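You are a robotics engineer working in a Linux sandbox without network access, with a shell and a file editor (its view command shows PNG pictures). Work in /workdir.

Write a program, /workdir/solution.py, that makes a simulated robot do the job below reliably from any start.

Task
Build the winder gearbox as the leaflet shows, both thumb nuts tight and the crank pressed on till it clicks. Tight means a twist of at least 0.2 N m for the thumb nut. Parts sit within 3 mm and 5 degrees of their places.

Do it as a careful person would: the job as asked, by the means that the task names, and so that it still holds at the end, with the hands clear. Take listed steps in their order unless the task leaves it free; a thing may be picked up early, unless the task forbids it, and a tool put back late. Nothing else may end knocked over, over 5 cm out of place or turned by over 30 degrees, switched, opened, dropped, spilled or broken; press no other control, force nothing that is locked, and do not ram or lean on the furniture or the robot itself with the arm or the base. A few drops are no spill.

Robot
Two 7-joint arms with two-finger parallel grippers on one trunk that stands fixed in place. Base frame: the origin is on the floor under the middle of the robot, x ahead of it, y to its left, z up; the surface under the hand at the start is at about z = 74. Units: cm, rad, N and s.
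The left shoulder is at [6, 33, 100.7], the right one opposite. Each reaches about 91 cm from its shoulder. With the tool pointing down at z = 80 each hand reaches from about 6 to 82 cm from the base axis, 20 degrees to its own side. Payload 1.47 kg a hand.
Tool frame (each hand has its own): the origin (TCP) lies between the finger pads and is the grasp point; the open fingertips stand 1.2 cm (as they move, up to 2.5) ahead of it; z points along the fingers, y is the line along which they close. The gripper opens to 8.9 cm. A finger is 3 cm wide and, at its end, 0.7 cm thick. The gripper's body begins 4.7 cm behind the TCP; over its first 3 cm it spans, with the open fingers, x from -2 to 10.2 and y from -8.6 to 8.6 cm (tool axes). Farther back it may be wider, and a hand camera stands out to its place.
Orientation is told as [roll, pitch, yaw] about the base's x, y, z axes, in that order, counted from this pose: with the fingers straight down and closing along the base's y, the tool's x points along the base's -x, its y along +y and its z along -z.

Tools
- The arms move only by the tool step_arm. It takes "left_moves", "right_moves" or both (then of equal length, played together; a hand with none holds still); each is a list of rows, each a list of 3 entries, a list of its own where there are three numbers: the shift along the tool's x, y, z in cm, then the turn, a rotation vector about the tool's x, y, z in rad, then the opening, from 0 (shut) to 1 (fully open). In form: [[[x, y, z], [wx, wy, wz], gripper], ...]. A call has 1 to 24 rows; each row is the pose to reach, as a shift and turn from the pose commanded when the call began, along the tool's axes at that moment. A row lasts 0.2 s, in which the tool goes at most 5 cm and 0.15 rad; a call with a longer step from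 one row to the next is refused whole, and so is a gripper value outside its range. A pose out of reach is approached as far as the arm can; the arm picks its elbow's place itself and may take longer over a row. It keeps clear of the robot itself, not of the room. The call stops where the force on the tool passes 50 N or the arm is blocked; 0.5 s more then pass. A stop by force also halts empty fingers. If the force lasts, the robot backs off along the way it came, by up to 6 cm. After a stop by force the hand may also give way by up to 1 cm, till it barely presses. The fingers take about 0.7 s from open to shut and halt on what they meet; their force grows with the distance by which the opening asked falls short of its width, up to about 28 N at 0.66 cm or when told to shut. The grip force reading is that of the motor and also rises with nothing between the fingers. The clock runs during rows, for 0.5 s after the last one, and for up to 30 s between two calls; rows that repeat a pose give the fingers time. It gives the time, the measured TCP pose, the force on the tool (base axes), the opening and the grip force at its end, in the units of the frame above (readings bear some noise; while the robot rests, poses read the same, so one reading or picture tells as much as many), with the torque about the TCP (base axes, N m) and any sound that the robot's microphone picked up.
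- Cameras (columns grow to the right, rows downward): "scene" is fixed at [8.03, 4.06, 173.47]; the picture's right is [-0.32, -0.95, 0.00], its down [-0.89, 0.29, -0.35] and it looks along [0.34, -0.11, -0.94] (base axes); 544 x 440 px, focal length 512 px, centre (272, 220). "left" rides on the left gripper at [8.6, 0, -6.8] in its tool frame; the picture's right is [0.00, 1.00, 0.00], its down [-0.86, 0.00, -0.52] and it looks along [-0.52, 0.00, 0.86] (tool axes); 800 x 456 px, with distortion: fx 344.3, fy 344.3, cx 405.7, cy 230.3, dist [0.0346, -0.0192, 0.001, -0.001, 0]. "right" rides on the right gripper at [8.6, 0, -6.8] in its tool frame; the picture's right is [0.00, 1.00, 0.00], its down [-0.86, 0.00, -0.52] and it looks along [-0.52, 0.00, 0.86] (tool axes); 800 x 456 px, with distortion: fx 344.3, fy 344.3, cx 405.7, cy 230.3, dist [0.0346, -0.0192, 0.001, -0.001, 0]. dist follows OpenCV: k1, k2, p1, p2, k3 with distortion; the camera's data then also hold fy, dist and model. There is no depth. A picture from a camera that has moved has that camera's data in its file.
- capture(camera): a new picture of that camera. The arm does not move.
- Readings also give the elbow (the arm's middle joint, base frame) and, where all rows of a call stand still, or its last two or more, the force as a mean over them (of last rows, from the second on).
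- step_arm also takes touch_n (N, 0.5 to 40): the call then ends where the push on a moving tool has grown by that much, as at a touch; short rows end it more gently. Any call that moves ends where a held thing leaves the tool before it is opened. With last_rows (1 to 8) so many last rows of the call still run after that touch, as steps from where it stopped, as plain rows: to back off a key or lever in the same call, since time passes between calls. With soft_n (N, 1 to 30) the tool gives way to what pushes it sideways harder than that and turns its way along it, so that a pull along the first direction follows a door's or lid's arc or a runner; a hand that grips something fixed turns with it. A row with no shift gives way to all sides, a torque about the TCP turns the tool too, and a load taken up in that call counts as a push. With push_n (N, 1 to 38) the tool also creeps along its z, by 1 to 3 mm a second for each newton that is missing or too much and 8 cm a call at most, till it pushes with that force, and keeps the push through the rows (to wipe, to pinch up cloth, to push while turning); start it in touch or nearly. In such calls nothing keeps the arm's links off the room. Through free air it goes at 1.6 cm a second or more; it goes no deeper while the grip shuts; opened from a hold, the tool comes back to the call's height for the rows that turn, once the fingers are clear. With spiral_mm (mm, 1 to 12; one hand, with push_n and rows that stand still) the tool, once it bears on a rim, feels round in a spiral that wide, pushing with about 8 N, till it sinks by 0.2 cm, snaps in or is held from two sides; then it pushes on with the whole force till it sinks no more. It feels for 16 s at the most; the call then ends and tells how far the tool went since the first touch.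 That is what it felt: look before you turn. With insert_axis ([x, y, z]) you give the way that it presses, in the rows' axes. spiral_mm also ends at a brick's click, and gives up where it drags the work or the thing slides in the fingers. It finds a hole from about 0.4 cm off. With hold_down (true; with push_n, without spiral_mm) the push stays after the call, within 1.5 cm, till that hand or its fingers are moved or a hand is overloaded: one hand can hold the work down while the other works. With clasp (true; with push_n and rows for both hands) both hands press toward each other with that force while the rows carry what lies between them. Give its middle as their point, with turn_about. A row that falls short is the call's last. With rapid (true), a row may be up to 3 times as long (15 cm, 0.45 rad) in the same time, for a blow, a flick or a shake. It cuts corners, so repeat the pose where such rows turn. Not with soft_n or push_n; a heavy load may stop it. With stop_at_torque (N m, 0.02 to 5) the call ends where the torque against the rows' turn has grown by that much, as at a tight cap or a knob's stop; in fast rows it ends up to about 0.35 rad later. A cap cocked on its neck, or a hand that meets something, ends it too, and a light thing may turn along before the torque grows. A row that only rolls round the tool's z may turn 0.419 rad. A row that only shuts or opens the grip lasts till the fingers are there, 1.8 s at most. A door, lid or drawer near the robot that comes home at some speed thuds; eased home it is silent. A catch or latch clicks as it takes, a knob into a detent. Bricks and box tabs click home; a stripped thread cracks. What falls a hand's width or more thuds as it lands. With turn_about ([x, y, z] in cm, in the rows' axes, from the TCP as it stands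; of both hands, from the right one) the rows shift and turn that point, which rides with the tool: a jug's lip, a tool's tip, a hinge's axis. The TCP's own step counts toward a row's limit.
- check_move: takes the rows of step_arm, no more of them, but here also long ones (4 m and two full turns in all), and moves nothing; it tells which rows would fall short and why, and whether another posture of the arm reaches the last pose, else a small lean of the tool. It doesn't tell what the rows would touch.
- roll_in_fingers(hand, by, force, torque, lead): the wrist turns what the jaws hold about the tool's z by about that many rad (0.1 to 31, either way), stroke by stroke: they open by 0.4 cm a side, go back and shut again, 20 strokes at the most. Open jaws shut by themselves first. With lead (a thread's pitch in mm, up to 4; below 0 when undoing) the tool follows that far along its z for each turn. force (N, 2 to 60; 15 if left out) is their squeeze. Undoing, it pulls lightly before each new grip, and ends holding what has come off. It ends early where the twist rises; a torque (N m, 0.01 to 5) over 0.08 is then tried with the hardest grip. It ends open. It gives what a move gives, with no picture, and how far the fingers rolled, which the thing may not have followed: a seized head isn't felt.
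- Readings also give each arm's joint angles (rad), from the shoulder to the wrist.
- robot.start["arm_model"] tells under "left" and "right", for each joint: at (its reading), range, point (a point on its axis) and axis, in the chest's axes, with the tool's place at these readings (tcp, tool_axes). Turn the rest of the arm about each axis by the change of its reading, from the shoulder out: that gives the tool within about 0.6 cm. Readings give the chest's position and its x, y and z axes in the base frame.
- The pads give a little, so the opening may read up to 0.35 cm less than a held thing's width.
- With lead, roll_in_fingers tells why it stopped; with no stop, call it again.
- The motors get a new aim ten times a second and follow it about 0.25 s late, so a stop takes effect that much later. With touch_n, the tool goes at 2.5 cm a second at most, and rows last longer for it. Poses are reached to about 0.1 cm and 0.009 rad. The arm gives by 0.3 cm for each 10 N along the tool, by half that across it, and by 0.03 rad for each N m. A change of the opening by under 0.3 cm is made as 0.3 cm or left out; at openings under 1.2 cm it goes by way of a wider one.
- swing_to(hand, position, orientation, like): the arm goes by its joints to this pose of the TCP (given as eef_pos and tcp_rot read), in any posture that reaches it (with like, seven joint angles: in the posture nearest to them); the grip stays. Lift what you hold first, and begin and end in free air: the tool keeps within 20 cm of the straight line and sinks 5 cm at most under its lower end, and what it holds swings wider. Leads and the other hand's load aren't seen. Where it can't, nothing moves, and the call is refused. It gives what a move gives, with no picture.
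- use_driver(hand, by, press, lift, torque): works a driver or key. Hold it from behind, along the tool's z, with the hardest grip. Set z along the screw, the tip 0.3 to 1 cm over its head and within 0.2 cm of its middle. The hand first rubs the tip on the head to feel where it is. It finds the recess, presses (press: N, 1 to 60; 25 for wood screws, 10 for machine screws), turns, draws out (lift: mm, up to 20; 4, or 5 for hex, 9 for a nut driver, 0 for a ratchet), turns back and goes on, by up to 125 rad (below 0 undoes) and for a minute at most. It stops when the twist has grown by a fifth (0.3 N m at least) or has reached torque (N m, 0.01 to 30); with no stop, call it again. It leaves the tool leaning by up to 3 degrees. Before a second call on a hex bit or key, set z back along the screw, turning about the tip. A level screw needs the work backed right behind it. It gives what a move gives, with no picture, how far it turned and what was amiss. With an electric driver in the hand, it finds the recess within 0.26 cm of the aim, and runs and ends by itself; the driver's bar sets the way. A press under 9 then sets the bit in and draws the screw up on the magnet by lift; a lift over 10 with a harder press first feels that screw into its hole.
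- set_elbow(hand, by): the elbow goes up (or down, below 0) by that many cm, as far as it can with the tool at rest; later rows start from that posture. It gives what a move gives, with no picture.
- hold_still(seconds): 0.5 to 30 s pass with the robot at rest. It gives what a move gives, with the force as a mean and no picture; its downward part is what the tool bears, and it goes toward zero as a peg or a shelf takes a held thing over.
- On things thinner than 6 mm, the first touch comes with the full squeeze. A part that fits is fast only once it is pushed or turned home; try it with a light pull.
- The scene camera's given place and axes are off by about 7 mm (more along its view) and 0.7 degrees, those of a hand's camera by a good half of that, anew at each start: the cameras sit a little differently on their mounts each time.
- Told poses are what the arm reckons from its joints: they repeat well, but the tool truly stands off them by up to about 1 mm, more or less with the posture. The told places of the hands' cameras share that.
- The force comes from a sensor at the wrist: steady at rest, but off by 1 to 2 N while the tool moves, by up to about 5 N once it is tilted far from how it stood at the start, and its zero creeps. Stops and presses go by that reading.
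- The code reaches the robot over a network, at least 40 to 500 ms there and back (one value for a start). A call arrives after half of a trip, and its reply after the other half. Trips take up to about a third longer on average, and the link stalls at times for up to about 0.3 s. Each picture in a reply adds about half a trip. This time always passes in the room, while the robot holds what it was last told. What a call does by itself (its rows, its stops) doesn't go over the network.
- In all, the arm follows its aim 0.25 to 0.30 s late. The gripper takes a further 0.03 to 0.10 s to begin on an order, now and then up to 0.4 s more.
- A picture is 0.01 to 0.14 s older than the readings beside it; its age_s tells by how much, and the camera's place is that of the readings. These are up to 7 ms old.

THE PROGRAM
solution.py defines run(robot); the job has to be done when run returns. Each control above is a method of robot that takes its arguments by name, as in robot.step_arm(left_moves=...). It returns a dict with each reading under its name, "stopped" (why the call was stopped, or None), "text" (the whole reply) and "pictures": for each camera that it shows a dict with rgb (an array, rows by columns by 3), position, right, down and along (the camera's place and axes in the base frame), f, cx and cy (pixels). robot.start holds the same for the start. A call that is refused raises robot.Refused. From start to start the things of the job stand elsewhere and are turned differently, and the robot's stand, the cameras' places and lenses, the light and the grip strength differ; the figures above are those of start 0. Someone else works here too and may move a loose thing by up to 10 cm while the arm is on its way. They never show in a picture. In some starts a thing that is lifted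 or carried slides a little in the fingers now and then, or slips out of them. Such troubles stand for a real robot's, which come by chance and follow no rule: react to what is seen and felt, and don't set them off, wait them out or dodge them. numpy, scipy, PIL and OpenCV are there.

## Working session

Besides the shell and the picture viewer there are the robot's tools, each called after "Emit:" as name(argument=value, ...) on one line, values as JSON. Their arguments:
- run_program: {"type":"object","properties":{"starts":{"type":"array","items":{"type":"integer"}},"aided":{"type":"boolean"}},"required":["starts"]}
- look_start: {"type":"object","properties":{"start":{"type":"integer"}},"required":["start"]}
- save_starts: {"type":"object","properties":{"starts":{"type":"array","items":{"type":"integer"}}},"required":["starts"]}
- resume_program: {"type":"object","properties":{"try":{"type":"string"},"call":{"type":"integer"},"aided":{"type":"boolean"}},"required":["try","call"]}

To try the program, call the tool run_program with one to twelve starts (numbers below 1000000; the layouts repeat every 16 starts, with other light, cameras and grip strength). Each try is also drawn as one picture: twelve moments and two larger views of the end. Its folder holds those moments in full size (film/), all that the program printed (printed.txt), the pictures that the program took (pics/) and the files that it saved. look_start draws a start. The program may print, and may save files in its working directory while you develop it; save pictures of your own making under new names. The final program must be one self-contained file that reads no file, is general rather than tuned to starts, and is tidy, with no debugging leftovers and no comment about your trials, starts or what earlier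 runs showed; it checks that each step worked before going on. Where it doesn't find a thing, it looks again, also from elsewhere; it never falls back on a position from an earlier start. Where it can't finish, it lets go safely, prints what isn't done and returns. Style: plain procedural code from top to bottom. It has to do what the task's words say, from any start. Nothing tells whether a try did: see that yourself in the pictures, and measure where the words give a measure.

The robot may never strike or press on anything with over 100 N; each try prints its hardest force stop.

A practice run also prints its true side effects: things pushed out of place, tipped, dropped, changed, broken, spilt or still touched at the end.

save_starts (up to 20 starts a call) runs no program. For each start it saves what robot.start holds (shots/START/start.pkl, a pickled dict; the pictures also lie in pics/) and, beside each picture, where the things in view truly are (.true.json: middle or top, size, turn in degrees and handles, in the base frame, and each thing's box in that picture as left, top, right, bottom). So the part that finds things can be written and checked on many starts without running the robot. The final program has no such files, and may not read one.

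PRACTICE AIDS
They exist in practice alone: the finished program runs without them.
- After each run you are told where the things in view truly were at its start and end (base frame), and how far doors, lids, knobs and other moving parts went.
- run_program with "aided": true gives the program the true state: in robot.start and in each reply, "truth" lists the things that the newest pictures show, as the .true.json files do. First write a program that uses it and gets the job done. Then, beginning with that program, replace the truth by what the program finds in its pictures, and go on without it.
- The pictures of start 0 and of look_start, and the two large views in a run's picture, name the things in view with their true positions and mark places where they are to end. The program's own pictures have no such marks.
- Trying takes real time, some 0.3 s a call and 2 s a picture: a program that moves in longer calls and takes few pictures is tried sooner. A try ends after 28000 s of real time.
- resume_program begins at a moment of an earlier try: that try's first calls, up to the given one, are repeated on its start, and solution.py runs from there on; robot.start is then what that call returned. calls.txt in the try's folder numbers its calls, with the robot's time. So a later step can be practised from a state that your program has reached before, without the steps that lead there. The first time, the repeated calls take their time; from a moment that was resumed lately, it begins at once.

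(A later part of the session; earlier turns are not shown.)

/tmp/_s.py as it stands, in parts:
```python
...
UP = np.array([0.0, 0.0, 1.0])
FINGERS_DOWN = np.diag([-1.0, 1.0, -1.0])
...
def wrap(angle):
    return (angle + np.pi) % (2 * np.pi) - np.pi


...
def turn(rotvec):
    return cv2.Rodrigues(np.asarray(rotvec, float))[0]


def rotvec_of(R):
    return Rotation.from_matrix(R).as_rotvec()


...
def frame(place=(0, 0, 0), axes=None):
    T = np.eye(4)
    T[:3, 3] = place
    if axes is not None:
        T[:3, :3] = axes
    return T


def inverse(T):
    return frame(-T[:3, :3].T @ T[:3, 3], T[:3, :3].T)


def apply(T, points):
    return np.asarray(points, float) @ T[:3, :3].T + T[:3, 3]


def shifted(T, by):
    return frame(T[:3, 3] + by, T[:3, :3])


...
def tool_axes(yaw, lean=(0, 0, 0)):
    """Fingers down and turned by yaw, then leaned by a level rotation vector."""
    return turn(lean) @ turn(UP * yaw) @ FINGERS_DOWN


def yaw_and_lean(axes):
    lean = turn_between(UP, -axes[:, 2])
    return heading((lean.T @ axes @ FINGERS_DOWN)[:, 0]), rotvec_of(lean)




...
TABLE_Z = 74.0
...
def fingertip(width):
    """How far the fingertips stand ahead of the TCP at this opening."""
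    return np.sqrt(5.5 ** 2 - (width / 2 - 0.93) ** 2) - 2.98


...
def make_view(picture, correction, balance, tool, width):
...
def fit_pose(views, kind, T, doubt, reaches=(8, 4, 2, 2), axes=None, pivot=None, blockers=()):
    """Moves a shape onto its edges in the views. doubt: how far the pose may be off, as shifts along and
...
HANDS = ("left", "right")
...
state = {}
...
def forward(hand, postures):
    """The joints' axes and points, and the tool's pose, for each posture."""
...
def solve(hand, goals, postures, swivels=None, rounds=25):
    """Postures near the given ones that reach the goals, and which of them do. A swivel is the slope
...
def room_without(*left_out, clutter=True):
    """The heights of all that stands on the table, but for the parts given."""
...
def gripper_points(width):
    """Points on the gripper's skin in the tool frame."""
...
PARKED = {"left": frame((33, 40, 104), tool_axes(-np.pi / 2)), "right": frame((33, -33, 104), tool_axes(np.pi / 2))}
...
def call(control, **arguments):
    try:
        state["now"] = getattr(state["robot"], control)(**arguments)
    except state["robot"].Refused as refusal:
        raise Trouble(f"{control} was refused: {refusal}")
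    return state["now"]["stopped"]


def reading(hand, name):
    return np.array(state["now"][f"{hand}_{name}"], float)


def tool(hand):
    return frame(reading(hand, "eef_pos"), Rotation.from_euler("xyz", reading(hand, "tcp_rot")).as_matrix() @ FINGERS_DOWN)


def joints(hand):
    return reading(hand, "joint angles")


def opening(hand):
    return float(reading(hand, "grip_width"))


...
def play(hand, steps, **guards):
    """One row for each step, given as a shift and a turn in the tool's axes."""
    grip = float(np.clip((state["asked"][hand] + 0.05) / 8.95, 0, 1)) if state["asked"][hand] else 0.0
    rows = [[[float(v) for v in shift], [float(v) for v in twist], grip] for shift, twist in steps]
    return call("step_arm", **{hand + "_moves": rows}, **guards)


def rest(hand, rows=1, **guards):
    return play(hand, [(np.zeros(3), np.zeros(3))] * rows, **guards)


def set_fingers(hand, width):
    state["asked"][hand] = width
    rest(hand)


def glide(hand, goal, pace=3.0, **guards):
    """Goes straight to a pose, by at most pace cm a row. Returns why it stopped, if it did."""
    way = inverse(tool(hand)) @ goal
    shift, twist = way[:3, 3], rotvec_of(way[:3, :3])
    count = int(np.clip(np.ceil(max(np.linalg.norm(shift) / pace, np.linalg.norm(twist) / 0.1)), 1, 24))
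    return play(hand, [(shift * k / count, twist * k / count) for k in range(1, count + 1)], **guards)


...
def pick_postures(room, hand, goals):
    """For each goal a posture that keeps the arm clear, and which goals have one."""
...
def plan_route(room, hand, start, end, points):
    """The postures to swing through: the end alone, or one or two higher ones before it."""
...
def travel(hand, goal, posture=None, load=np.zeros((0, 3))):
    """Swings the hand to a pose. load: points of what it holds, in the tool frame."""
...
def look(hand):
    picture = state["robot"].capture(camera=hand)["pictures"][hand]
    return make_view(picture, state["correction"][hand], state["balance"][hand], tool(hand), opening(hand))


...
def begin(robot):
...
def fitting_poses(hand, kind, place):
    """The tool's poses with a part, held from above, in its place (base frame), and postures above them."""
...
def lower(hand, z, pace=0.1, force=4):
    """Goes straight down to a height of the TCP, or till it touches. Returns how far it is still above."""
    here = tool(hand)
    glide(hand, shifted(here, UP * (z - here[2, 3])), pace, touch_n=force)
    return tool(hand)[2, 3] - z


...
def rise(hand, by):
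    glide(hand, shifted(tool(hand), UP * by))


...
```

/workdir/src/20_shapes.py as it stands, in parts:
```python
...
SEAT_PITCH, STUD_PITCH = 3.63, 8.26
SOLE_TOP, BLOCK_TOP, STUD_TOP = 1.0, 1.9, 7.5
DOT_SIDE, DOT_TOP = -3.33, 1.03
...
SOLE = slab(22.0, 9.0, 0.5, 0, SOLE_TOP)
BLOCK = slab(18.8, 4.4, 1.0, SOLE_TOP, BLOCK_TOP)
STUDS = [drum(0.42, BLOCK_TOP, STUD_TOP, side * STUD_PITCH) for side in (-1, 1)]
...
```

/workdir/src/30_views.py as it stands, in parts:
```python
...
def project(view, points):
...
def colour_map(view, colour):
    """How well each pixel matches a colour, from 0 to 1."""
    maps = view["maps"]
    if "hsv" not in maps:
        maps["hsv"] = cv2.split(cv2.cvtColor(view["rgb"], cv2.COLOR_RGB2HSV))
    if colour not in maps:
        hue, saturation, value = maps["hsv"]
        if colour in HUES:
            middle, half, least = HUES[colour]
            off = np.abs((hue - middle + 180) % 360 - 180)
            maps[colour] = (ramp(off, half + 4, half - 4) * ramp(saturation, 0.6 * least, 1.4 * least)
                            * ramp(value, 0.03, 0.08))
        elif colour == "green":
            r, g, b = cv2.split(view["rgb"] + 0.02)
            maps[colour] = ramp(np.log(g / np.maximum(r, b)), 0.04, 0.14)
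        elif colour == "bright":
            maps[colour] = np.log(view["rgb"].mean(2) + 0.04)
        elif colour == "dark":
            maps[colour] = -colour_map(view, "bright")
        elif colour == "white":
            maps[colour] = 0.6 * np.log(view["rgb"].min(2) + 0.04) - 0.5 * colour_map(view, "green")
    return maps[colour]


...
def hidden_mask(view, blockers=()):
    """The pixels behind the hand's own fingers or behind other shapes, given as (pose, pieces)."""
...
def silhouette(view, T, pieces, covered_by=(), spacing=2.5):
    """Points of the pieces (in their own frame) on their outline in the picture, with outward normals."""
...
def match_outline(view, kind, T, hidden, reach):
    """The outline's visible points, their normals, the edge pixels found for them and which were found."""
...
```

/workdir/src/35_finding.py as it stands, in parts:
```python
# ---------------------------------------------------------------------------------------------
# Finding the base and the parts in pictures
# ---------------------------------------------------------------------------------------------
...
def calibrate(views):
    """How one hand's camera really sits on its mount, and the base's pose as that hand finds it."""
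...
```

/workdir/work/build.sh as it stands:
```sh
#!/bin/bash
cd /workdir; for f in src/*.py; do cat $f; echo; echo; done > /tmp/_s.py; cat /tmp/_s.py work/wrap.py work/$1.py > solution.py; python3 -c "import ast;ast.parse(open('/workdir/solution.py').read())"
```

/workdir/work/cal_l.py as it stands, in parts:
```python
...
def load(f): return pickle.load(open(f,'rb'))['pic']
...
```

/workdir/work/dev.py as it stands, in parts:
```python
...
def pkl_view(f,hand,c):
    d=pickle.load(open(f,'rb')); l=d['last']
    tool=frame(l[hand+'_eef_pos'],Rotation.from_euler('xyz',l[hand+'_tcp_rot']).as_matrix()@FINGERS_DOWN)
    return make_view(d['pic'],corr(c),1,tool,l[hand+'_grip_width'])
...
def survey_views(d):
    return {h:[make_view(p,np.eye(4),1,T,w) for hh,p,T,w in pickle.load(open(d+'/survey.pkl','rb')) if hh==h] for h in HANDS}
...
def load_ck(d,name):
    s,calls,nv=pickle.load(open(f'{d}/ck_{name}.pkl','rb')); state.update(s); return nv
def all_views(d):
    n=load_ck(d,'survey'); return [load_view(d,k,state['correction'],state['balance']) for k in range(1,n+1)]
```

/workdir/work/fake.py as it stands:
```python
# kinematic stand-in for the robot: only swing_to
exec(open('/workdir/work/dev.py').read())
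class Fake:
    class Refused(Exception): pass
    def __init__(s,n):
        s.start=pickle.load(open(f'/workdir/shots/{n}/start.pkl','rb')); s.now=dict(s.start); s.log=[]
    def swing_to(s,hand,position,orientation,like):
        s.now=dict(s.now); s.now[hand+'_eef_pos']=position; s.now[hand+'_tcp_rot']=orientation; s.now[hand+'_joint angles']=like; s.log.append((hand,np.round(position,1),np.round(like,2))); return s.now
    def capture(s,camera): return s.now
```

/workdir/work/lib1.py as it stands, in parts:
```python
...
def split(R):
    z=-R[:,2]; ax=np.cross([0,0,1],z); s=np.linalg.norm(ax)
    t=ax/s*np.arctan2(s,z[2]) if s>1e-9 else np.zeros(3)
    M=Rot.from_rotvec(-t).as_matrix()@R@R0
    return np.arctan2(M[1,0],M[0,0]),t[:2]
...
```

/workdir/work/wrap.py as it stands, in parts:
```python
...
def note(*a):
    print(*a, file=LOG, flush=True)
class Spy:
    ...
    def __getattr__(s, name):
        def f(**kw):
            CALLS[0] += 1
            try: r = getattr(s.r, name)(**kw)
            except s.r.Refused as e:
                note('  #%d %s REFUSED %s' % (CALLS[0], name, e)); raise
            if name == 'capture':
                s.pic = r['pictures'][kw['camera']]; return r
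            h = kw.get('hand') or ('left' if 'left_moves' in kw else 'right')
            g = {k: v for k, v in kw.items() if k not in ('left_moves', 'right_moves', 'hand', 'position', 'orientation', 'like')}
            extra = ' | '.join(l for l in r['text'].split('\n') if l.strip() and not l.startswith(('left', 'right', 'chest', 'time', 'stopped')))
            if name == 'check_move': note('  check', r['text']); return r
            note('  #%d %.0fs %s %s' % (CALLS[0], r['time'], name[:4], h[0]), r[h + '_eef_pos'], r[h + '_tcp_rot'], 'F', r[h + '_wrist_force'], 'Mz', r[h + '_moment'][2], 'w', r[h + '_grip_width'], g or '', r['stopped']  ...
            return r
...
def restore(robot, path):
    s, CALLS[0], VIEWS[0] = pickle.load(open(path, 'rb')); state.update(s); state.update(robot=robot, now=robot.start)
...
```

```bash
cd /workdir && cat > /tmp/t.py <<'EOF'
exec(open('/workdir/work/dev.py').read())
def rep(name,V):
    M=np.array([inverse(v['tool'])@v['told'] for v in V]); print(name,len(V),M[:,:3,3].mean(0),M[:,:3,3].std(0),Rotation.from_matrix(M[:,:3,:3]).mean().as_rotvec())
for n in (16,20,21,22,26,27):
    S=survey_views(f'/workdir/runs/009_start{n}')
    for h in HANDS: rep(f'{n} {h}',S[h])
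for h in HANDS:
    V=[]
    for n in range(16):
        s=pickle.load(open(f'/workdir/shots/{n}/start.pkl','rb')); V.append(make_view(s['pictures'][h],np.eye(4),1,frame(s[h+'_eef_pos'],Rotation.from_euler('xyz',s[h+'_tcp_rot']).as_matrix()@FINGERS_DOWN),8.8))
    rep('starts '+h,V)
print(s.keys())
EOF
python3 /tmp/t.py; grep -h -o '"name": "gearbox base[^}]*' shots/*/pics/*.true.json | head -3
```

```text
16 left 4 [ 8.643 -0.034 -6.734] [0.059 0.04  0.013] [-0.427 -0.426  1.528]
16 right 4 [ 8.642 -0.019 -6.794] [0.054 0.023 0.027] [-0.426 -0.425  1.529]
20 left 4 [ 8.537  0.001 -6.522] [0.059 0.041 0.039] [-0.425 -0.426  1.528]
20 right 4 [ 8.673 -0.011 -6.798] [0.038 0.046 0.017] [-0.425 -0.426  1.528]
21 left 4 [ 8.639  0.045 -6.745] [0.047 0.044 0.012] [-0.425 -0.426  1.53 ]
21 right 4 [ 8.68   0.006 -6.778] [0.062 0.029 0.034] [-0.426 -0.426  1.53 ]
22 left 4 [ 8.747 -0.035 -6.717] [0.051 0.11  0.016] [-0.425 -0.426  1.526]
22 right 4 [ 8.662 -0.053 -6.78 ] [0.045 0.061 0.025] [-0.427 -0.427  1.528]
26 left 4 [ 8.646  0.019 -6.74 ] [0.05  0.037 0.012] [-0.426 -0.425  1.528]
26 right 4 [ 8.66   0.024 -6.781] [0.044 0.032 0.02 ] [-0.426 -0.426  1.528]
27 left 4 [ 8.661  0.011 -6.762] [0.062 0.059 0.011] [-0.426 -0.425  1.528]
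27 right 4 [ 8.705 -0.023 -6.79 ] [0.055 0.073 0.019] [-0.426 -0.425  1.528]
starts left 16 [ 8.656 -0.011 -6.738] [0.049 0.06  0.033] [-0.426 -0.426  1.529]
starts right 16 [ 8.667 -0.002 -6.789] [0.057 0.046 0.015] [-0.426 -0.426  1.528]
dict_keys(['stopped', 'text', 'time', 'left_eef_pos', 'left_tcp_rot', 'left_wrist_force', 'left_moment', 'left_grip_width', 'left_gripper_force', 'left_joint angles', 'left_elbow', 'right_eef_pos', 'right_tcp_rot', 'right_wrist_force', 'right_moment', 'right_grip_width', 'right_gripper_force', 'right_joint angles', 'right_elbow', 'chest position', 'chest axes', 'pictures', 'arm_model'])
"name": "gearbox base", "centre": [53.5, -12.0, 77.8], "size": [22.0, 9.0, 7.5], "yaw": -90.0, "tilt": 0, "foot_top_z": [74.0, 81.5], "box": [159, 146, 384, 228]
"name": "gearbox base", "centre": [53.5, -12.0, 77.8], "size": [22.0, 9.0, 7.5], "yaw": -90.0, "tilt": 0, "foot_top_z": [74.0, 81.5], "box": [522, 216, 774, 303]
"name": "gearbox base", "centre": [53.5, -12.0, 77.8], "size": [22.0, 9.0, 7.5], "yaw": -90.0, "tilt": 0, "foot_top_z": [74.0, 81.5], "box": [252, 194, 337, 270]
```

```bash
cd /workdir && cat > work/e5.py <<'EOF'
MOUNT=frame([8.667,0,-6.79],turn([-0.426,-0.426,1.5284]))
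def true_tool(h):
    p=state['robot'].capture(camera=h)['pictures'][h]
    return make_view(p,np.eye(4),1,None,1)['told']@inverse(MOUNT)
def tell(h,tag,T0):
    T=true_tool(h); d=inverse(T0)@T; r=inverse(T0)@tool(h); note('>>',tag,'cam',d[:3,3],rotvec_of(d[:3,:3]),'read',r[:3,3])
def run(robot):
    robot=Spy(robot); restore(robot,'/workdir/runs/011_start0/ck_survey.pkl'); h='right'; B=state['base by'][h]
    try:
        set_fingers(h,0)
        G=lambda x,y,z,spin=0: B@frame((x,y,z+fingertip(0)),tool_axes(spin+np.pi))
        travel(h,G(1.8,0,9)); glide(h,G(1.8,0,4)); T0=true_tool(h)
        for ax in (0,1):
            c=0
            for s in [0.03]*6+[-0.03]*6:
                play(h,[(np.eye(3)[ax]*s,np.zeros(3))]); c+=s; tell(h,'ax%d %.2f'%(ax,c),T0)
        for name,(x,y,z) in dict(block=(1.8,1.0,1.9),sole=(1.8,3.6,1.0),table=(1.8,6,0),stud=(8.26,0,7.5)).items():
            glide(h,shifted(tool(h),UP*(max(z,2)+2+TABLE_Z+2.5-tool(h)[2,3]))); glide(h,G(x,y,max(z,2)+2)); glide(h,G(x,y,z+0.5)); lower(h,G(x,y,z-0.4)[2,3],0.05,2)
            note('>>',name,true_tool(h)[2,3]-TABLE_Z,tool(h)[2,3]-TABLE_Z,fingertip(opening(h))); 
            rest(h,4,push_n=5); note('>>  pushed',true_tool(h)[2,3]-TABLE_Z); rise(h,1)
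        glide(h,G(0,6.0,9)); glide(h,G(0,5.6,0.35)); T0=true_tool(h)
        for k in range(14):
            way=tool(h)[:3,:3].T@B[:3,:3]@[0,-0.1,0]; play(h,[(way,np.zeros(3))]); 
        tell(h,'side',T0); glide(h,G(0,6,9)); v=look(h); T=fit_pose([v],'base',B,(1,1,0,0,0,0.05),(14,8,4,2,2))[0]; note('>> base',T[:3,3]-B[:3,3],rotvec_of(T[:3,:3]@B[:3,:3].T))
    except Exception: note(traceback.format_exc())
EOF
work/build.sh e5
```

```text
(no output)
```

Emit:
resume_program(try="011_start0", call=35)

```text
start 0: the program ran to its end; ended at 155 s after 104 calls; force stops 0; side effects: none; picture: runs/012_start0/film.png
truly, at the start (base frame, cm): crank gear middle [67.8, 23.0, 77.9], turned 9.0 degrees; double gear middle [48.2, 28.7, 77.0], turned 162.0 degrees; spool pinion middle [47.5, 18.3, 77.3], turned -5.0 degrees; ball bearing middle [32.3, -27.7, 74.4], turned 153.0 degrees; ball bearing middle [38.7, -14.9, 74.4], turned 76.0 degrees; ball bearing middle [32.0, -36.5, 74.4], turned 152.0 degrees; ball bearing middle [45.0, -31.0, 74.4], turned 55.0 degrees; ball bearing middle [52.0, -26.3, 74.4], turned -136.0 degrees; ball bearing middle [57.5, -9.4, 74.4], turned -51.0 degrees; bearing plate middle [37.5, 11.9, 74.4], turned -92.0 degrees; spacer tube middle [37.5, -6.1, 76.0], turned 173.0 degrees; spacer tube middle [57.5, 12.7, 76.0], turned 134.0 degrees; thumb nut middle [28.1, -6.1, 74.6], turned -164.0 degrees; thumb nut middle [47.9, -43.2, 74.6], turned -137.0 degrees; crank middle [32.7, 27.9, 74.9], turned -94.0 degrees; gear holder middle [47.3, 16.4, 74.7], turned -87.0 degrees
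truly, at the end (base frame, cm): crank gear middle [67.8, 23.0, 77.9], turned 9.0 degrees; double gear middle [48.2, 28.7, 77.0], turned 162.0 degrees; spool pinion middle [47.5, 18.3, 77.3], turned -5.0 degrees; ball bearing middle [32.3, -27.7, 74.4], turned 153.0 degrees; ball bearing middle [38.7, -14.9, 74.4], turned 76.0 degrees; ball bearing middle [32.0, -36.5, 74.4], turned 152.0 degrees; ball bearing middle [45.0, -31.0, 74.4], turned 55.0 degrees; ball bearing middle [52.0, -26.3, 74.4], turned -136.0 degrees; ball bearing middle [56.7, -2.4, 74.4], turned -54.0 degrees; bearing plate middle [37.5, 11.9, 74.4], turned -92.0 degrees; spacer tube middle [37.5, -6.1, 76.0], turned 173.0 degrees; spacer tube middle [57.5, 12.7, 76.0], turned 134.0 degrees; thumb nut middle [28.1, -6.1, 74.6], turned -164.0 degrees; crank middle [32.7, 27.9, 74.9], turned -94.0 degrees; gearbox base middle [47.9, -7.1, 77.8], turned -90.0 degrees; gearbox leaflet middle [77.1, -4.8, 87.3], turned -87.0 degrees
truly, parts that move: brown mailer right inner wall turns from 90 (shut) to 0 (open) degrees: 0 at the start, 0 to 0 on the way, 0 at the end
```

```bash
cd /workdir && grep '>>' runs/012_start0/log.txt | cut -c1-150; tail -20 runs/012_start0/log.txt | cut -c1-140; grep -A1 touch_n runs/012_start0/log.txt | head -2
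```

```text
>> ax0 0.03 cam [-0.002 -0.015 -0.033] [ 0.001 -0.    -0.   ] read [ 0.028 -0.082 -0.038]
>> ax0 0.06 cam [-0.002 -0.015 -0.033] [ 0.001 -0.    -0.   ] read [ 0.028 -0.082 -0.038]
>> ax0 0.09 cam [-0.002 -0.014 -0.033] [ 0.001 -0.    -0.   ] read [ 0.028 -0.082 -0.038]
>> ax0 0.12 cam [ 0.095  0.006 -0.046] [ 0.001 -0.001 -0.   ] read [ 0.098 -0.082 -0.048]
>> ax0 0.15 cam [ 0.095  0.017 -0.046] [ 0.001 -0.001 -0.   ] read [ 0.098 -0.072 -0.048]
>> ax0 0.18 cam [ 0.105 -0.078 -0.026] [ 0.001 -0.001  0.   ] read [ 0.168 -0.172 -0.028]
>> ax0 0.15 cam [ 0.104 -0.078 -0.037] [ 0.001 -0.001  0.   ] read [ 0.158 -0.162 -0.028]
>> ax0 0.12 cam [ 0.104 -0.078 -0.037] [ 0.001 -0.001  0.   ] read [ 0.158 -0.162 -0.028]
>> ax0 0.09 cam [-0.023  0.003 -0.034] [ 0.001 -0.     0.   ] read [ 0.028 -0.092 -0.038]
>> ax0 0.06 cam [-0.014  0.003 -0.035] [ 0.001 -0.001  0.   ] read [ 0.028 -0.102 -0.038]
>> ax0 0.03 cam [-0.014  0.003 -0.035] [ 0.001 -0.001  0.   ] read [ 0.028 -0.102 -0.038]
>> ax0 0.00 cam [-0.014  0.003 -0.035] [ 0.001 -0.001  0.   ] read [ 0.018 -0.102 -0.038]
>> ax1 0.03 cam [-0.014  0.003 -0.035] [ 0.001 -0.001  0.   ] read [ 0.028 -0.102 -0.038]
>> ax1 0.06 cam [-0.014  0.003 -0.035] [ 0.001 -0.001  0.   ] read [ 0.028 -0.102 -0.038]
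>> ax1 0.09 cam [-0.033  0.094 -0.024] [ 0.001 -0.     0.   ] read [-0.002 -0.002 -0.048]
>> ax1 0.12 cam [-0.023  0.094 -0.024] [ 0.001 -0.     0.   ] read [-0.002 -0.002 -0.048]
>> ax1 0.15 cam [-0.022  0.095 -0.023] [ 0.001 -0.     0.   ] read [-0.002 -0.002 -0.048]
>> ax1 0.18 cam [-0.023  0.094 -0.024] [ 0.001 -0.     0.   ] read [-0.002 -0.002 -0.048]
>> ax1 0.15 cam [-0.023  0.095 -0.024] [ 0.001 -0.     0.   ] read [-0.002  0.008 -0.048]
>> ax1 0.12 cam [-0.023  0.095 -0.024] [ 0.001 -0.     0.   ] read [-0.002 -0.002 -0.048]
>> ax1 0.09 cam [-0.023  0.095 -0.024] [ 0.001 -0.     0.   ] read [-0.002 -0.002 -0.048]
>> ax1 0.06 cam [-0.023  0.095 -0.024] [ 0.001 -0.     0.   ] read [-0.002 -0.002 -0.048]
>> ax1 0.03 cam [ 0.007 -0.019 -0.044] [ 0.001 -0.     0.   ] read [ 0.038 -0.082 -0.028]
>> ax1 0.00 cam [ 0.006 -0.019 -0.055] [ 0.001 -0.001  0.   ] read [ 0.028 -0.082 -0.028]
>> block 4.42497728797899 4.420000000000002 2.4408025236121635
>>  pushed 4.421109379173103
>> sole 3.4246053258314078 3.430000000000007 2.4408025236121635
>>  pushed 3.414834235207138
>> table 2.4174069283091058 2.430000000000007 2.4408025236121635
>>  pushed 2.4252093359425544
>> stud 9.94970363562328 9.930000000000007 2.4408025236121635
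>>  pushed 9.94318620891076
>> side cam [ 0.054  0.887 -0.256] [ 0.014 -0.002  0.002] read [ 0.064  0.793 -0.266]
>> base [-0.593 -0.036 -0.   ] [ 0.    -0.    -0.006]
  #120 139s step r [54.43, -6.92, 85.51] [0.0, 0.002, 1.574] F [0.0, 0.2, -0.1] Mz 0.02 w 0.0   
  #121 140s step r [54.06, -7.04, 76.74] [-0.002, -0.001, 1.566] F [0.1, 0.1, 0.1] Mz 0.02 w 0.0   
  #123 141s step r [53.95, -7.02, 76.78] [-0.002, -0.001, 1.566] F [0.0, 0.0, 0.0] Mz 0.02 w 0.0   
  #124 142s step r [53.86, -6.99, 76.78] [-0.002, -0.001, 1.566] F [-0.1, 0.1, -0.1] Mz 0.02 w 0.0   
  #125 143s step r [53.71, -6.99, 76.81] [-0.003, -0.001, 1.566] F [0.1, 0.0, 0.2] Mz 0.01 w 0.0   
  #126 144s step r [53.62, -6.95, 76.79] [-0.002, -0.001, 1.566] F [0.2, -0.1, 0.2] Mz 0.02 w 0.0   
  #127 145s step r [53.59, -7.0, 76.83] [-0.005, -0.002, 1.565] F [2.8, 0.5, -0.6] Mz 0.05 w 0.0   
  #128 146s step r [53.59, -7.0, 76.83] [-0.005, -0.002, 1.567] F [2.6, 0.3, -0.5] Mz 0.05 w 0.0   
  #129 147s step r [53.58, -7.0, 76.84] [-0.009, -0.003, 1.567] F [4.0, 0.6, -0.1] Mz 0.07 w 0.0   
  #130 148s step r [53.57, -7.0, 76.84] [-0.011, -0.003, 1.567] F [5.9, 0.8, -1.1] Mz 0.07 w 0.0   
  #131 148s step r [53.52, -7.03, 76.85] [-0.012, -0.004, 1.565] F [7.3, 0.3, -1.1] Mz 0.06 w 0.0   
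  #132 149s step r [53.47, -7.05, 76.91] [-0.014, -0.003, 1.565] F [7.7, 0.0, -0.7] Mz 0.05 w 0.0   
  #133 150s step r [53.46, -7.05, 76.92] [-0.016, -0.003, 1.565] F [8.8, 0.5, -0.6] Mz 0.06 w 0.0   
  #134 151s step r [53.31, -7.07, 76.96] [-0.016, -0.003, 1.564] F [8.3, 0.2, 0.5] Mz 0.04 w 0.0   
  #135 152s step r [53.23, -7.09, 76.97] [-0.016, -0.003, 1.564] F [8.9, 0.1, 0.1] Mz 0.03 w 0.0   
  #136 153s step r [53.16, -7.09, 77.02] [-0.016, -0.003, 1.564] F [8.8, 0.2, 0.1] Mz 0.02 w 0.0   
>> side cam [ 0.054  0.887 -0.256] [ 0.014 -0.002  0.002] read [ 0.064  0.793 -0.266]
  #138 155s step r [53.92, -6.91, 85.13] [0.012, 0.005, 1.576] F [0.0, 0.4, -0.5] Mz 0.01 w 0.0   
  view 17 right
>> base [-0.593 -0.036 -0.   ] [ 0.    -0.    -0.006]
  #91 105s step r [49.37, -8.83, 78.42] [-0.003, -0.002, 1.569] F [0.0, -0.1, 0.6] Mz 0.03 w 0.0 {'touch_n': 2} stopped in row 9 (right hand): the force on the tool changed by as much as was asked; the commanded pose now lies on the row's line, as far along as the tool got 
>> block 4.42497728797899 4.420000000000002 2.4408025236121635
```

```bash
cd /workdir && cat > /tmp/t.py <<'EOF'
exec(open('/workdir/work/fake.py').read())
r=Fake(0); begin(r); load_ck('/workdir/runs/011_start0','survey')
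print(state['arms']['right']['range'])
def put(h,T,sw=None):
    q=pick_postures(room_without(),h,T)[0][0]
    r.swing_to(h,T[:3,3],Rotation.from_matrix(T[:3,:3]@FINGERS_DOWN).as_euler('xyz'),q); state['now']=r.now; return q
state['robot']=r; state['now']=r.now
print(put('left',PARKED['left'])); print(put('right',frame((44.77,-30.99,80.29),tool_axes(-np.pi/2))))
goals,post=fitting_poses('right','bearing',(-3.63,0,1.5)); print(post)
for g,q in zip(goals,post):
    high=shifted(g,UP*8.7); q=solve('right',high,q,forward('right',q)[0][:,3,2])[0][0]
    route=plan_route(room_without(),'right',joints('right'),q,gripper_points(2.6))
    print(yaw_and_lean(g[:3,:3])[0]); print(np.array(route), forward('right',route)[2][:,:3,3])
EOF
python3 /tmp/t.py
```

```text
[[-3.054 -2.025 -3.054 -0.052 -3.054 -1.658 -3.054]
 [ 3.054  2.059  3.054  3.159  3.054  3.107  3.054]]
[-0.253 -0.696 -0.     2.428 -0.     1.409  1.317]
[ 1.264  0.108 -1.194  2.537  0.186  0.573 -1.656]
[[ 0.955  0.282 -0.368  1.991  0.129  0.891 -1.052]
 [ 0.955  0.282 -0.368  1.991  0.129  0.891  2.089]]
-1.5703409948263467
[[ 1.135  0.191 -0.554  2.011  0.122  0.971 -1.051]
 [ 0.95   0.286 -0.362  1.994  0.13   0.883 -1.053]] [[47.136 -4.347 90.928]
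 [48.39  -3.354 86.928]]
1.5712516587634464
[[ 1.623  0.144 -1.273  2.254  0.141  0.837  0.255]
 [ 0.95   0.286 -0.362  1.994  0.13   0.883  2.089]] [[ 48.304 -17.276  88.141]
 [ 48.39   -3.354  86.928]]
```

```bash
cd /workdir && python3 - <<'EOF'
p='work/wrap.py'; s=open(p).read()
s=s.replace("note('  #%d %s REFUSED %s' % (CALLS[0], name, e)); raise","CALLS[0] -= 1; note('  %s REFUSED %s' % (name, e), {k: np.round(v, 3) if k != 'hand' else v for k, v in kw.items()} if name == 'swing_to' else ''); raise")
s=s.replace("g or '', r['stopped'] or '', extra[:260])","g or '', (r['stopped'] or '').split('; the commanded')[0], extra[:260], *(['q', np.array(r[h + '_joint angles'])] if name == 'swing_to' else []))")
open(p,'w').write(s)
EOF
cat > work/e6.py <<'EOF'
def sw(h,q,like=True):
    T=forward(h,q)[2][0]; angles=Rotation.from_matrix(T[:3,:3]@FINGERS_DOWN).as_euler('xyz')
    try: call('swing_to',hand=h,position=T[:3,3].tolist(),orientation=angles.tolist(),like=list(map(float,q))); return True
    except Trouble: return False
def run(robot):
    robot=Spy(robot); restore(robot,'/workdir/runs/011_start0/ck_survey.pkl'); h='right'
    state['asked'][h]=0; note(joints(h),joints('left'),reading(h,'elbow'))
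    try:
        goals,post=fitting_poses('right','bearing',(-3.63,0,1.5))
        g,q=goals[1],post[1]
        high=shifted(g,UP*8.7); q=solve('right',high,q,forward('right',q)[0][:,3,2])[0][0]
        route=plan_route(room_without(),'right',joints('right'),q,gripper_points(2.6)); note(np.array(route)); q0=joints(h)
        for r in route:
            if not sw(h,r):
                a=joints(h)
                for f in (0.25,0.5,0.75,1): sw(h,a+(r-a)*f); note(reading(h,'elbow'))
    except Exception: note(traceback.format_exc())
EOF
work/build.sh e6
```

```text
(no output)
```

Emit:
resume_program(try="011_start0", call=117)

```text
start 0: the program ran to its end; ended at 220 s after 5 calls; force stops 0; side effects: gb bearing4 is still touched; picture: runs/013_start0/film.png
truly, at the start (base frame, cm): crank gear middle [67.8, 23.0, 77.9], turned 9.0 degrees; double gear middle [48.2, 28.7, 77.0], turned 162.0 degrees; spool pinion middle [47.5, 18.3, 77.3], turned -5.0 degrees; ball bearing middle [32.3, -27.7, 74.4], turned 153.0 degrees; ball bearing middle [38.7, -14.9, 74.4], turned 76.0 degrees; ball bearing middle [32.0, -36.5, 74.4], turned 152.0 degrees; ball bearing middle [45.0, -31.0, 74.4], turned 55.0 degrees; ball bearing middle [52.0, -26.3, 74.4], turned -136.0 degrees; ball bearing middle [57.5, -9.4, 74.4], turned -51.0 degrees; bearing plate middle [37.5, 11.9, 74.4], turned -92.0 degrees; spacer tube middle [37.5, -6.1, 76.0], turned 173.0 degrees; spacer tube middle [57.5, 12.7, 76.0], turned 134.0 degrees; thumb nut middle [28.1, -6.1, 74.6], turned -164.0 degrees; thumb nut middle [47.9, -43.2, 74.6], turned -137.0 degrees; crank middle [32.7, 27.9, 74.9], turned -94.0 degrees; gear holder middle [47.3, 16.4, 74.7], turned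 -87.0 degrees
truly, at the end (base frame, cm): crank gear middle [67.8, 23.0, 77.9], turned 9.0 degrees; double gear middle [48.2, 28.7, 77.0], turned 162.0 degrees; spool pinion middle [47.5, 18.3, 77.3], turned -5.0 degrees; ball bearing middle [48.4, -10.7, 75.9], turned 156.0 degrees; ball bearing middle [38.7, -14.9, 74.4], turned 76.0 degrees; ball bearing middle [26.5, -32.0, 74.4], turned 166.0 degrees; ball bearing middle [48.4, -3.4, 84.6], turned -126.0 degrees; ball bearing middle [48.4, -7.0, 75.9], turned -135.0 degrees; ball bearing middle [57.5, -9.4, 74.4], turned -51.0 degrees; bearing plate middle [37.5, 11.9, 74.4], turned -92.0 degrees; spacer tube middle [37.5, -6.1, 76.0], turned 173.0 degrees; spacer tube middle [57.5, 12.7, 76.0], turned 134.0 degrees; thumb nut middle [28.1, -6.1, 74.6], turned -164.0 degrees; crank middle [32.7, 27.9, 74.9], turned -94.0 degrees; gearbox base middle [48.4, -7.1, 77.8], turned -90.0 degrees; gear holder middle [47.3, 16.4, 74.7], turned -87.0 degrees
truly, parts that move: brown mailer right inner wall turns from 90 (shut) to 0 (open) degrees: 0 at the start, 0 to 0 on the way, 0 at the end
```

```bash
cd /workdir && cat runs/013_start0/log.txt | cut -c1-260
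```

```text
[ 2.332 -0.059 -2.288  2.539 -0.084  0.565 -1.463] [-0.265 -0.695  0.009  2.428  0.005  1.408  1.312] [ 12.4  -34.01 129.72]
[[ 0.95   0.286 -0.362  1.994  0.13   0.883  2.089]]
  swing_to REFUSED it found no way there; nothing moved {'hand': 'right', 'position': array([48.39 , -3.354, 86.928]), 'orientation': array([ 0.   , -0.   ,  1.571]), 'like': array([ 0.95 ,  0.286, -0.362,  1.994,  0.13 ,  0.883,  2.089])}
  #36 215s swin r [49.47, -25.8, 86.35] [0.091, 0.058, -2.358] F [0.0, 0.0, -0.2] Mz 0.02 w 2.56    q [ 1.923  0.026 -1.745  2.4   -0.026  0.646 -0.581]
[ 10.9  -31.28 130.  ]
  #37 216s swin r [51.45, -19.23, 89.46] [0.05, 0.148, -3.138] F [0.1, -0.1, 0.3] Mz 0.01 w 2.56    q [ 1.593  0.094 -1.278  2.267 -0.005  0.721  0.326]
[ 10.9  -28.6  129.71]
  #38 218s swin r [50.94, -11.52, 89.02] [-0.044, 0.112, 2.358] F [-0.3, -0.4, 0.1] Mz 0.03 w 2.56    q [ 1.26   0.192 -0.806  2.133  0.063  0.799  1.206]
[ 12.42 -25.53 128.79]
  #39 220s swin r [48.42, -3.35, 86.94] [0.002, 0.003, 1.569] F [0.0, -0.3, 0.1] Mz 0.01 w 2.56    q [ 0.935  0.286 -0.346  1.991  0.122  0.887  2.096]
[ 15.2  -23.6  127.42]
```

```bash
cd /workdir && sed -i 's/SOLE_TOP, BLOCK_TOP, STUD_TOP = 1.0, 1.9, 7.5/SOLE_TOP, BLOCK_TOP, STUD_TOP = 1.0, 2.0, 7.5/' src/20_shapes.py && python3 - <<'EOF'
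p='/workdir/src/30_views.py'; s=open(p).read()
s=s.replace('''        elif colour == "bright":''','''        elif colour == "grey":
            maps[colour] = 1 - colour_map(view, "green")
        elif colour == "bright":''')
open(p,'w').write(s)
EOF
cat > /tmp/t.py <<'EOF'
exec(open('/workdir/work/dev.py').read())
_o=outline
for d in ('/workdir/runs/011_start0','/workdir/runs/010_start22'):
    V=all_views(d); 
    for h in HANDS:
        outline=_o
        W=[v for v in V if v['hand']==h]
        for v in W: v['pose']=v['told']
        C,B=calibrate(W); print(d[-8:],h,C[:3,3],rotvec_of(C[:3,:3]),B[:3,3])
        for v in W: v['pose']=v['told']@C; v['maps']={}
        for name,piece,col in (('sole',SOLE,'grey'),('block',BLOCK,'dark')):
            outline=lambda view,kind,T:[silhouette(view,T,[piece],STUDS,8.0)+(col,)]
            R=[]
            for v in W[4:]:
                pts,n,e,f=match_outline(v,'base',B,hidden_mask(v),3)
                P=apply(B,pts); m=((e-project(v,P))*n).sum(1)*((P-v['pose'][:3,3])@v['pose'][:3,2])/344
                R.append(np.c_[pts,m][f])
            R=np.vstack(R); hx,hy=piece[:,0].max(),piece[:,1].max(); top=R[:,2]>piece[:,2].mean()
            for nm,sel in (('x+',R[:,0]>hx-.01),('x-',R[:,0]<-hx+.01),('y+',R[:,1]>hy-.01),('y-',R[:,1]<-hy+.01)):
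                print('   ',name,nm,*[(t,int(s.sum()),round(float(np.median(R[s,3])),3),round(float(R[s,3].std()),3)) for t,s in (('top',sel&top),('bot',sel&~top)) if s.sum()>3])
EOF
python3 /tmp/t.py
```

```text
1_start0 left [ 0.083 -0.03   0.508] [-0.007 -0.004  0.002] [48.464 -6.975 74.   ]
    sole x+ ('top', 29, -0.026, 0.024)
    sole x- ('top', 43, -0.025, 0.057)
    sole y+ ('top', 144, -0.042, 0.034)
    sole y- ('top', 106, -0.039, 0.019) ('bot', 34, -0.067, 0.016)
    block x+ ('top', 7, -0.004, 0.031)
    block x- ('top', 8, 0.011, 0.028) ('bot', 5, 0.024, 0.013)
    block y+ ('top', 56, -0.017, 0.013) ('bot', 65, -0.001, 0.024)
    block y- ('top', 68, -0.003, 0.007) ('bot', 54, 0.018, 0.019)
1_start0 right [-0.328  0.166  0.311] [-0.002 -0.002  0.001] [48.376 -6.991 74.   ]
    sole x+ ('top', 36, -0.02, 0.019)
    sole x- ('top', 28, -0.021, 0.015)
    sole y+ ('top', 126, -0.044, 0.013)
    sole y- ('top', 66, -0.017, 0.013) ('bot', 38, -0.155, 0.088)
    block x+ ('top', 11, 0.007, 0.017)
    block x- ('top', 9, -0.012, 0.017)
    block y+ ('top', 110, -0.013, 0.018)
    block y- ('bot', 114, 0.003, 0.022)
_start22 left [0.144 0.529 0.189] [-0.001 -0.004 -0.   ] [68.568 -7.    74.   ]
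    sole x+ ('top', 28, 0.02, 0.035)
    sole x- ('top', 36, 0.011, 0.031)
    sole y+ ('top', 121, -0.033, 0.027)
    sole y- ('bot', 124, -0.114, 0.089)
    block x+ ('top', 12, 0.028, 0.032)
    block x- ('top', 11, 0.042, 0.034)
    block y+ ('top', 106, -0.025, 0.024)
    block y- ('bot', 115, -0.0, 0.032)
_start22 right [ 0.499  0.098 -0.347] [-0.008  0.005 -0.003] [68.419 -7.083 74.   ]
    sole x+ ('top', 35, -0.005, 0.018)
    sole x- ('top', 30, -0.021, 0.025)
    sole y+ ('top', 116, -0.04, 0.021)
    sole y- ('top', 75, -0.017, 0.011) ('bot', 35, -0.142, 0.052)
    block x+ ('top', 8, 0.014, 0.011) ('bot', 6, -0.002, 0.006)
    block x- ('top', 8, -0.029, 0.014)
    block y+ ('top', 116, -0.012, 0.017)
    block y- ('top', 65, 0.013, 0.008) ('bot', 55, -0.023, 0.008)
```

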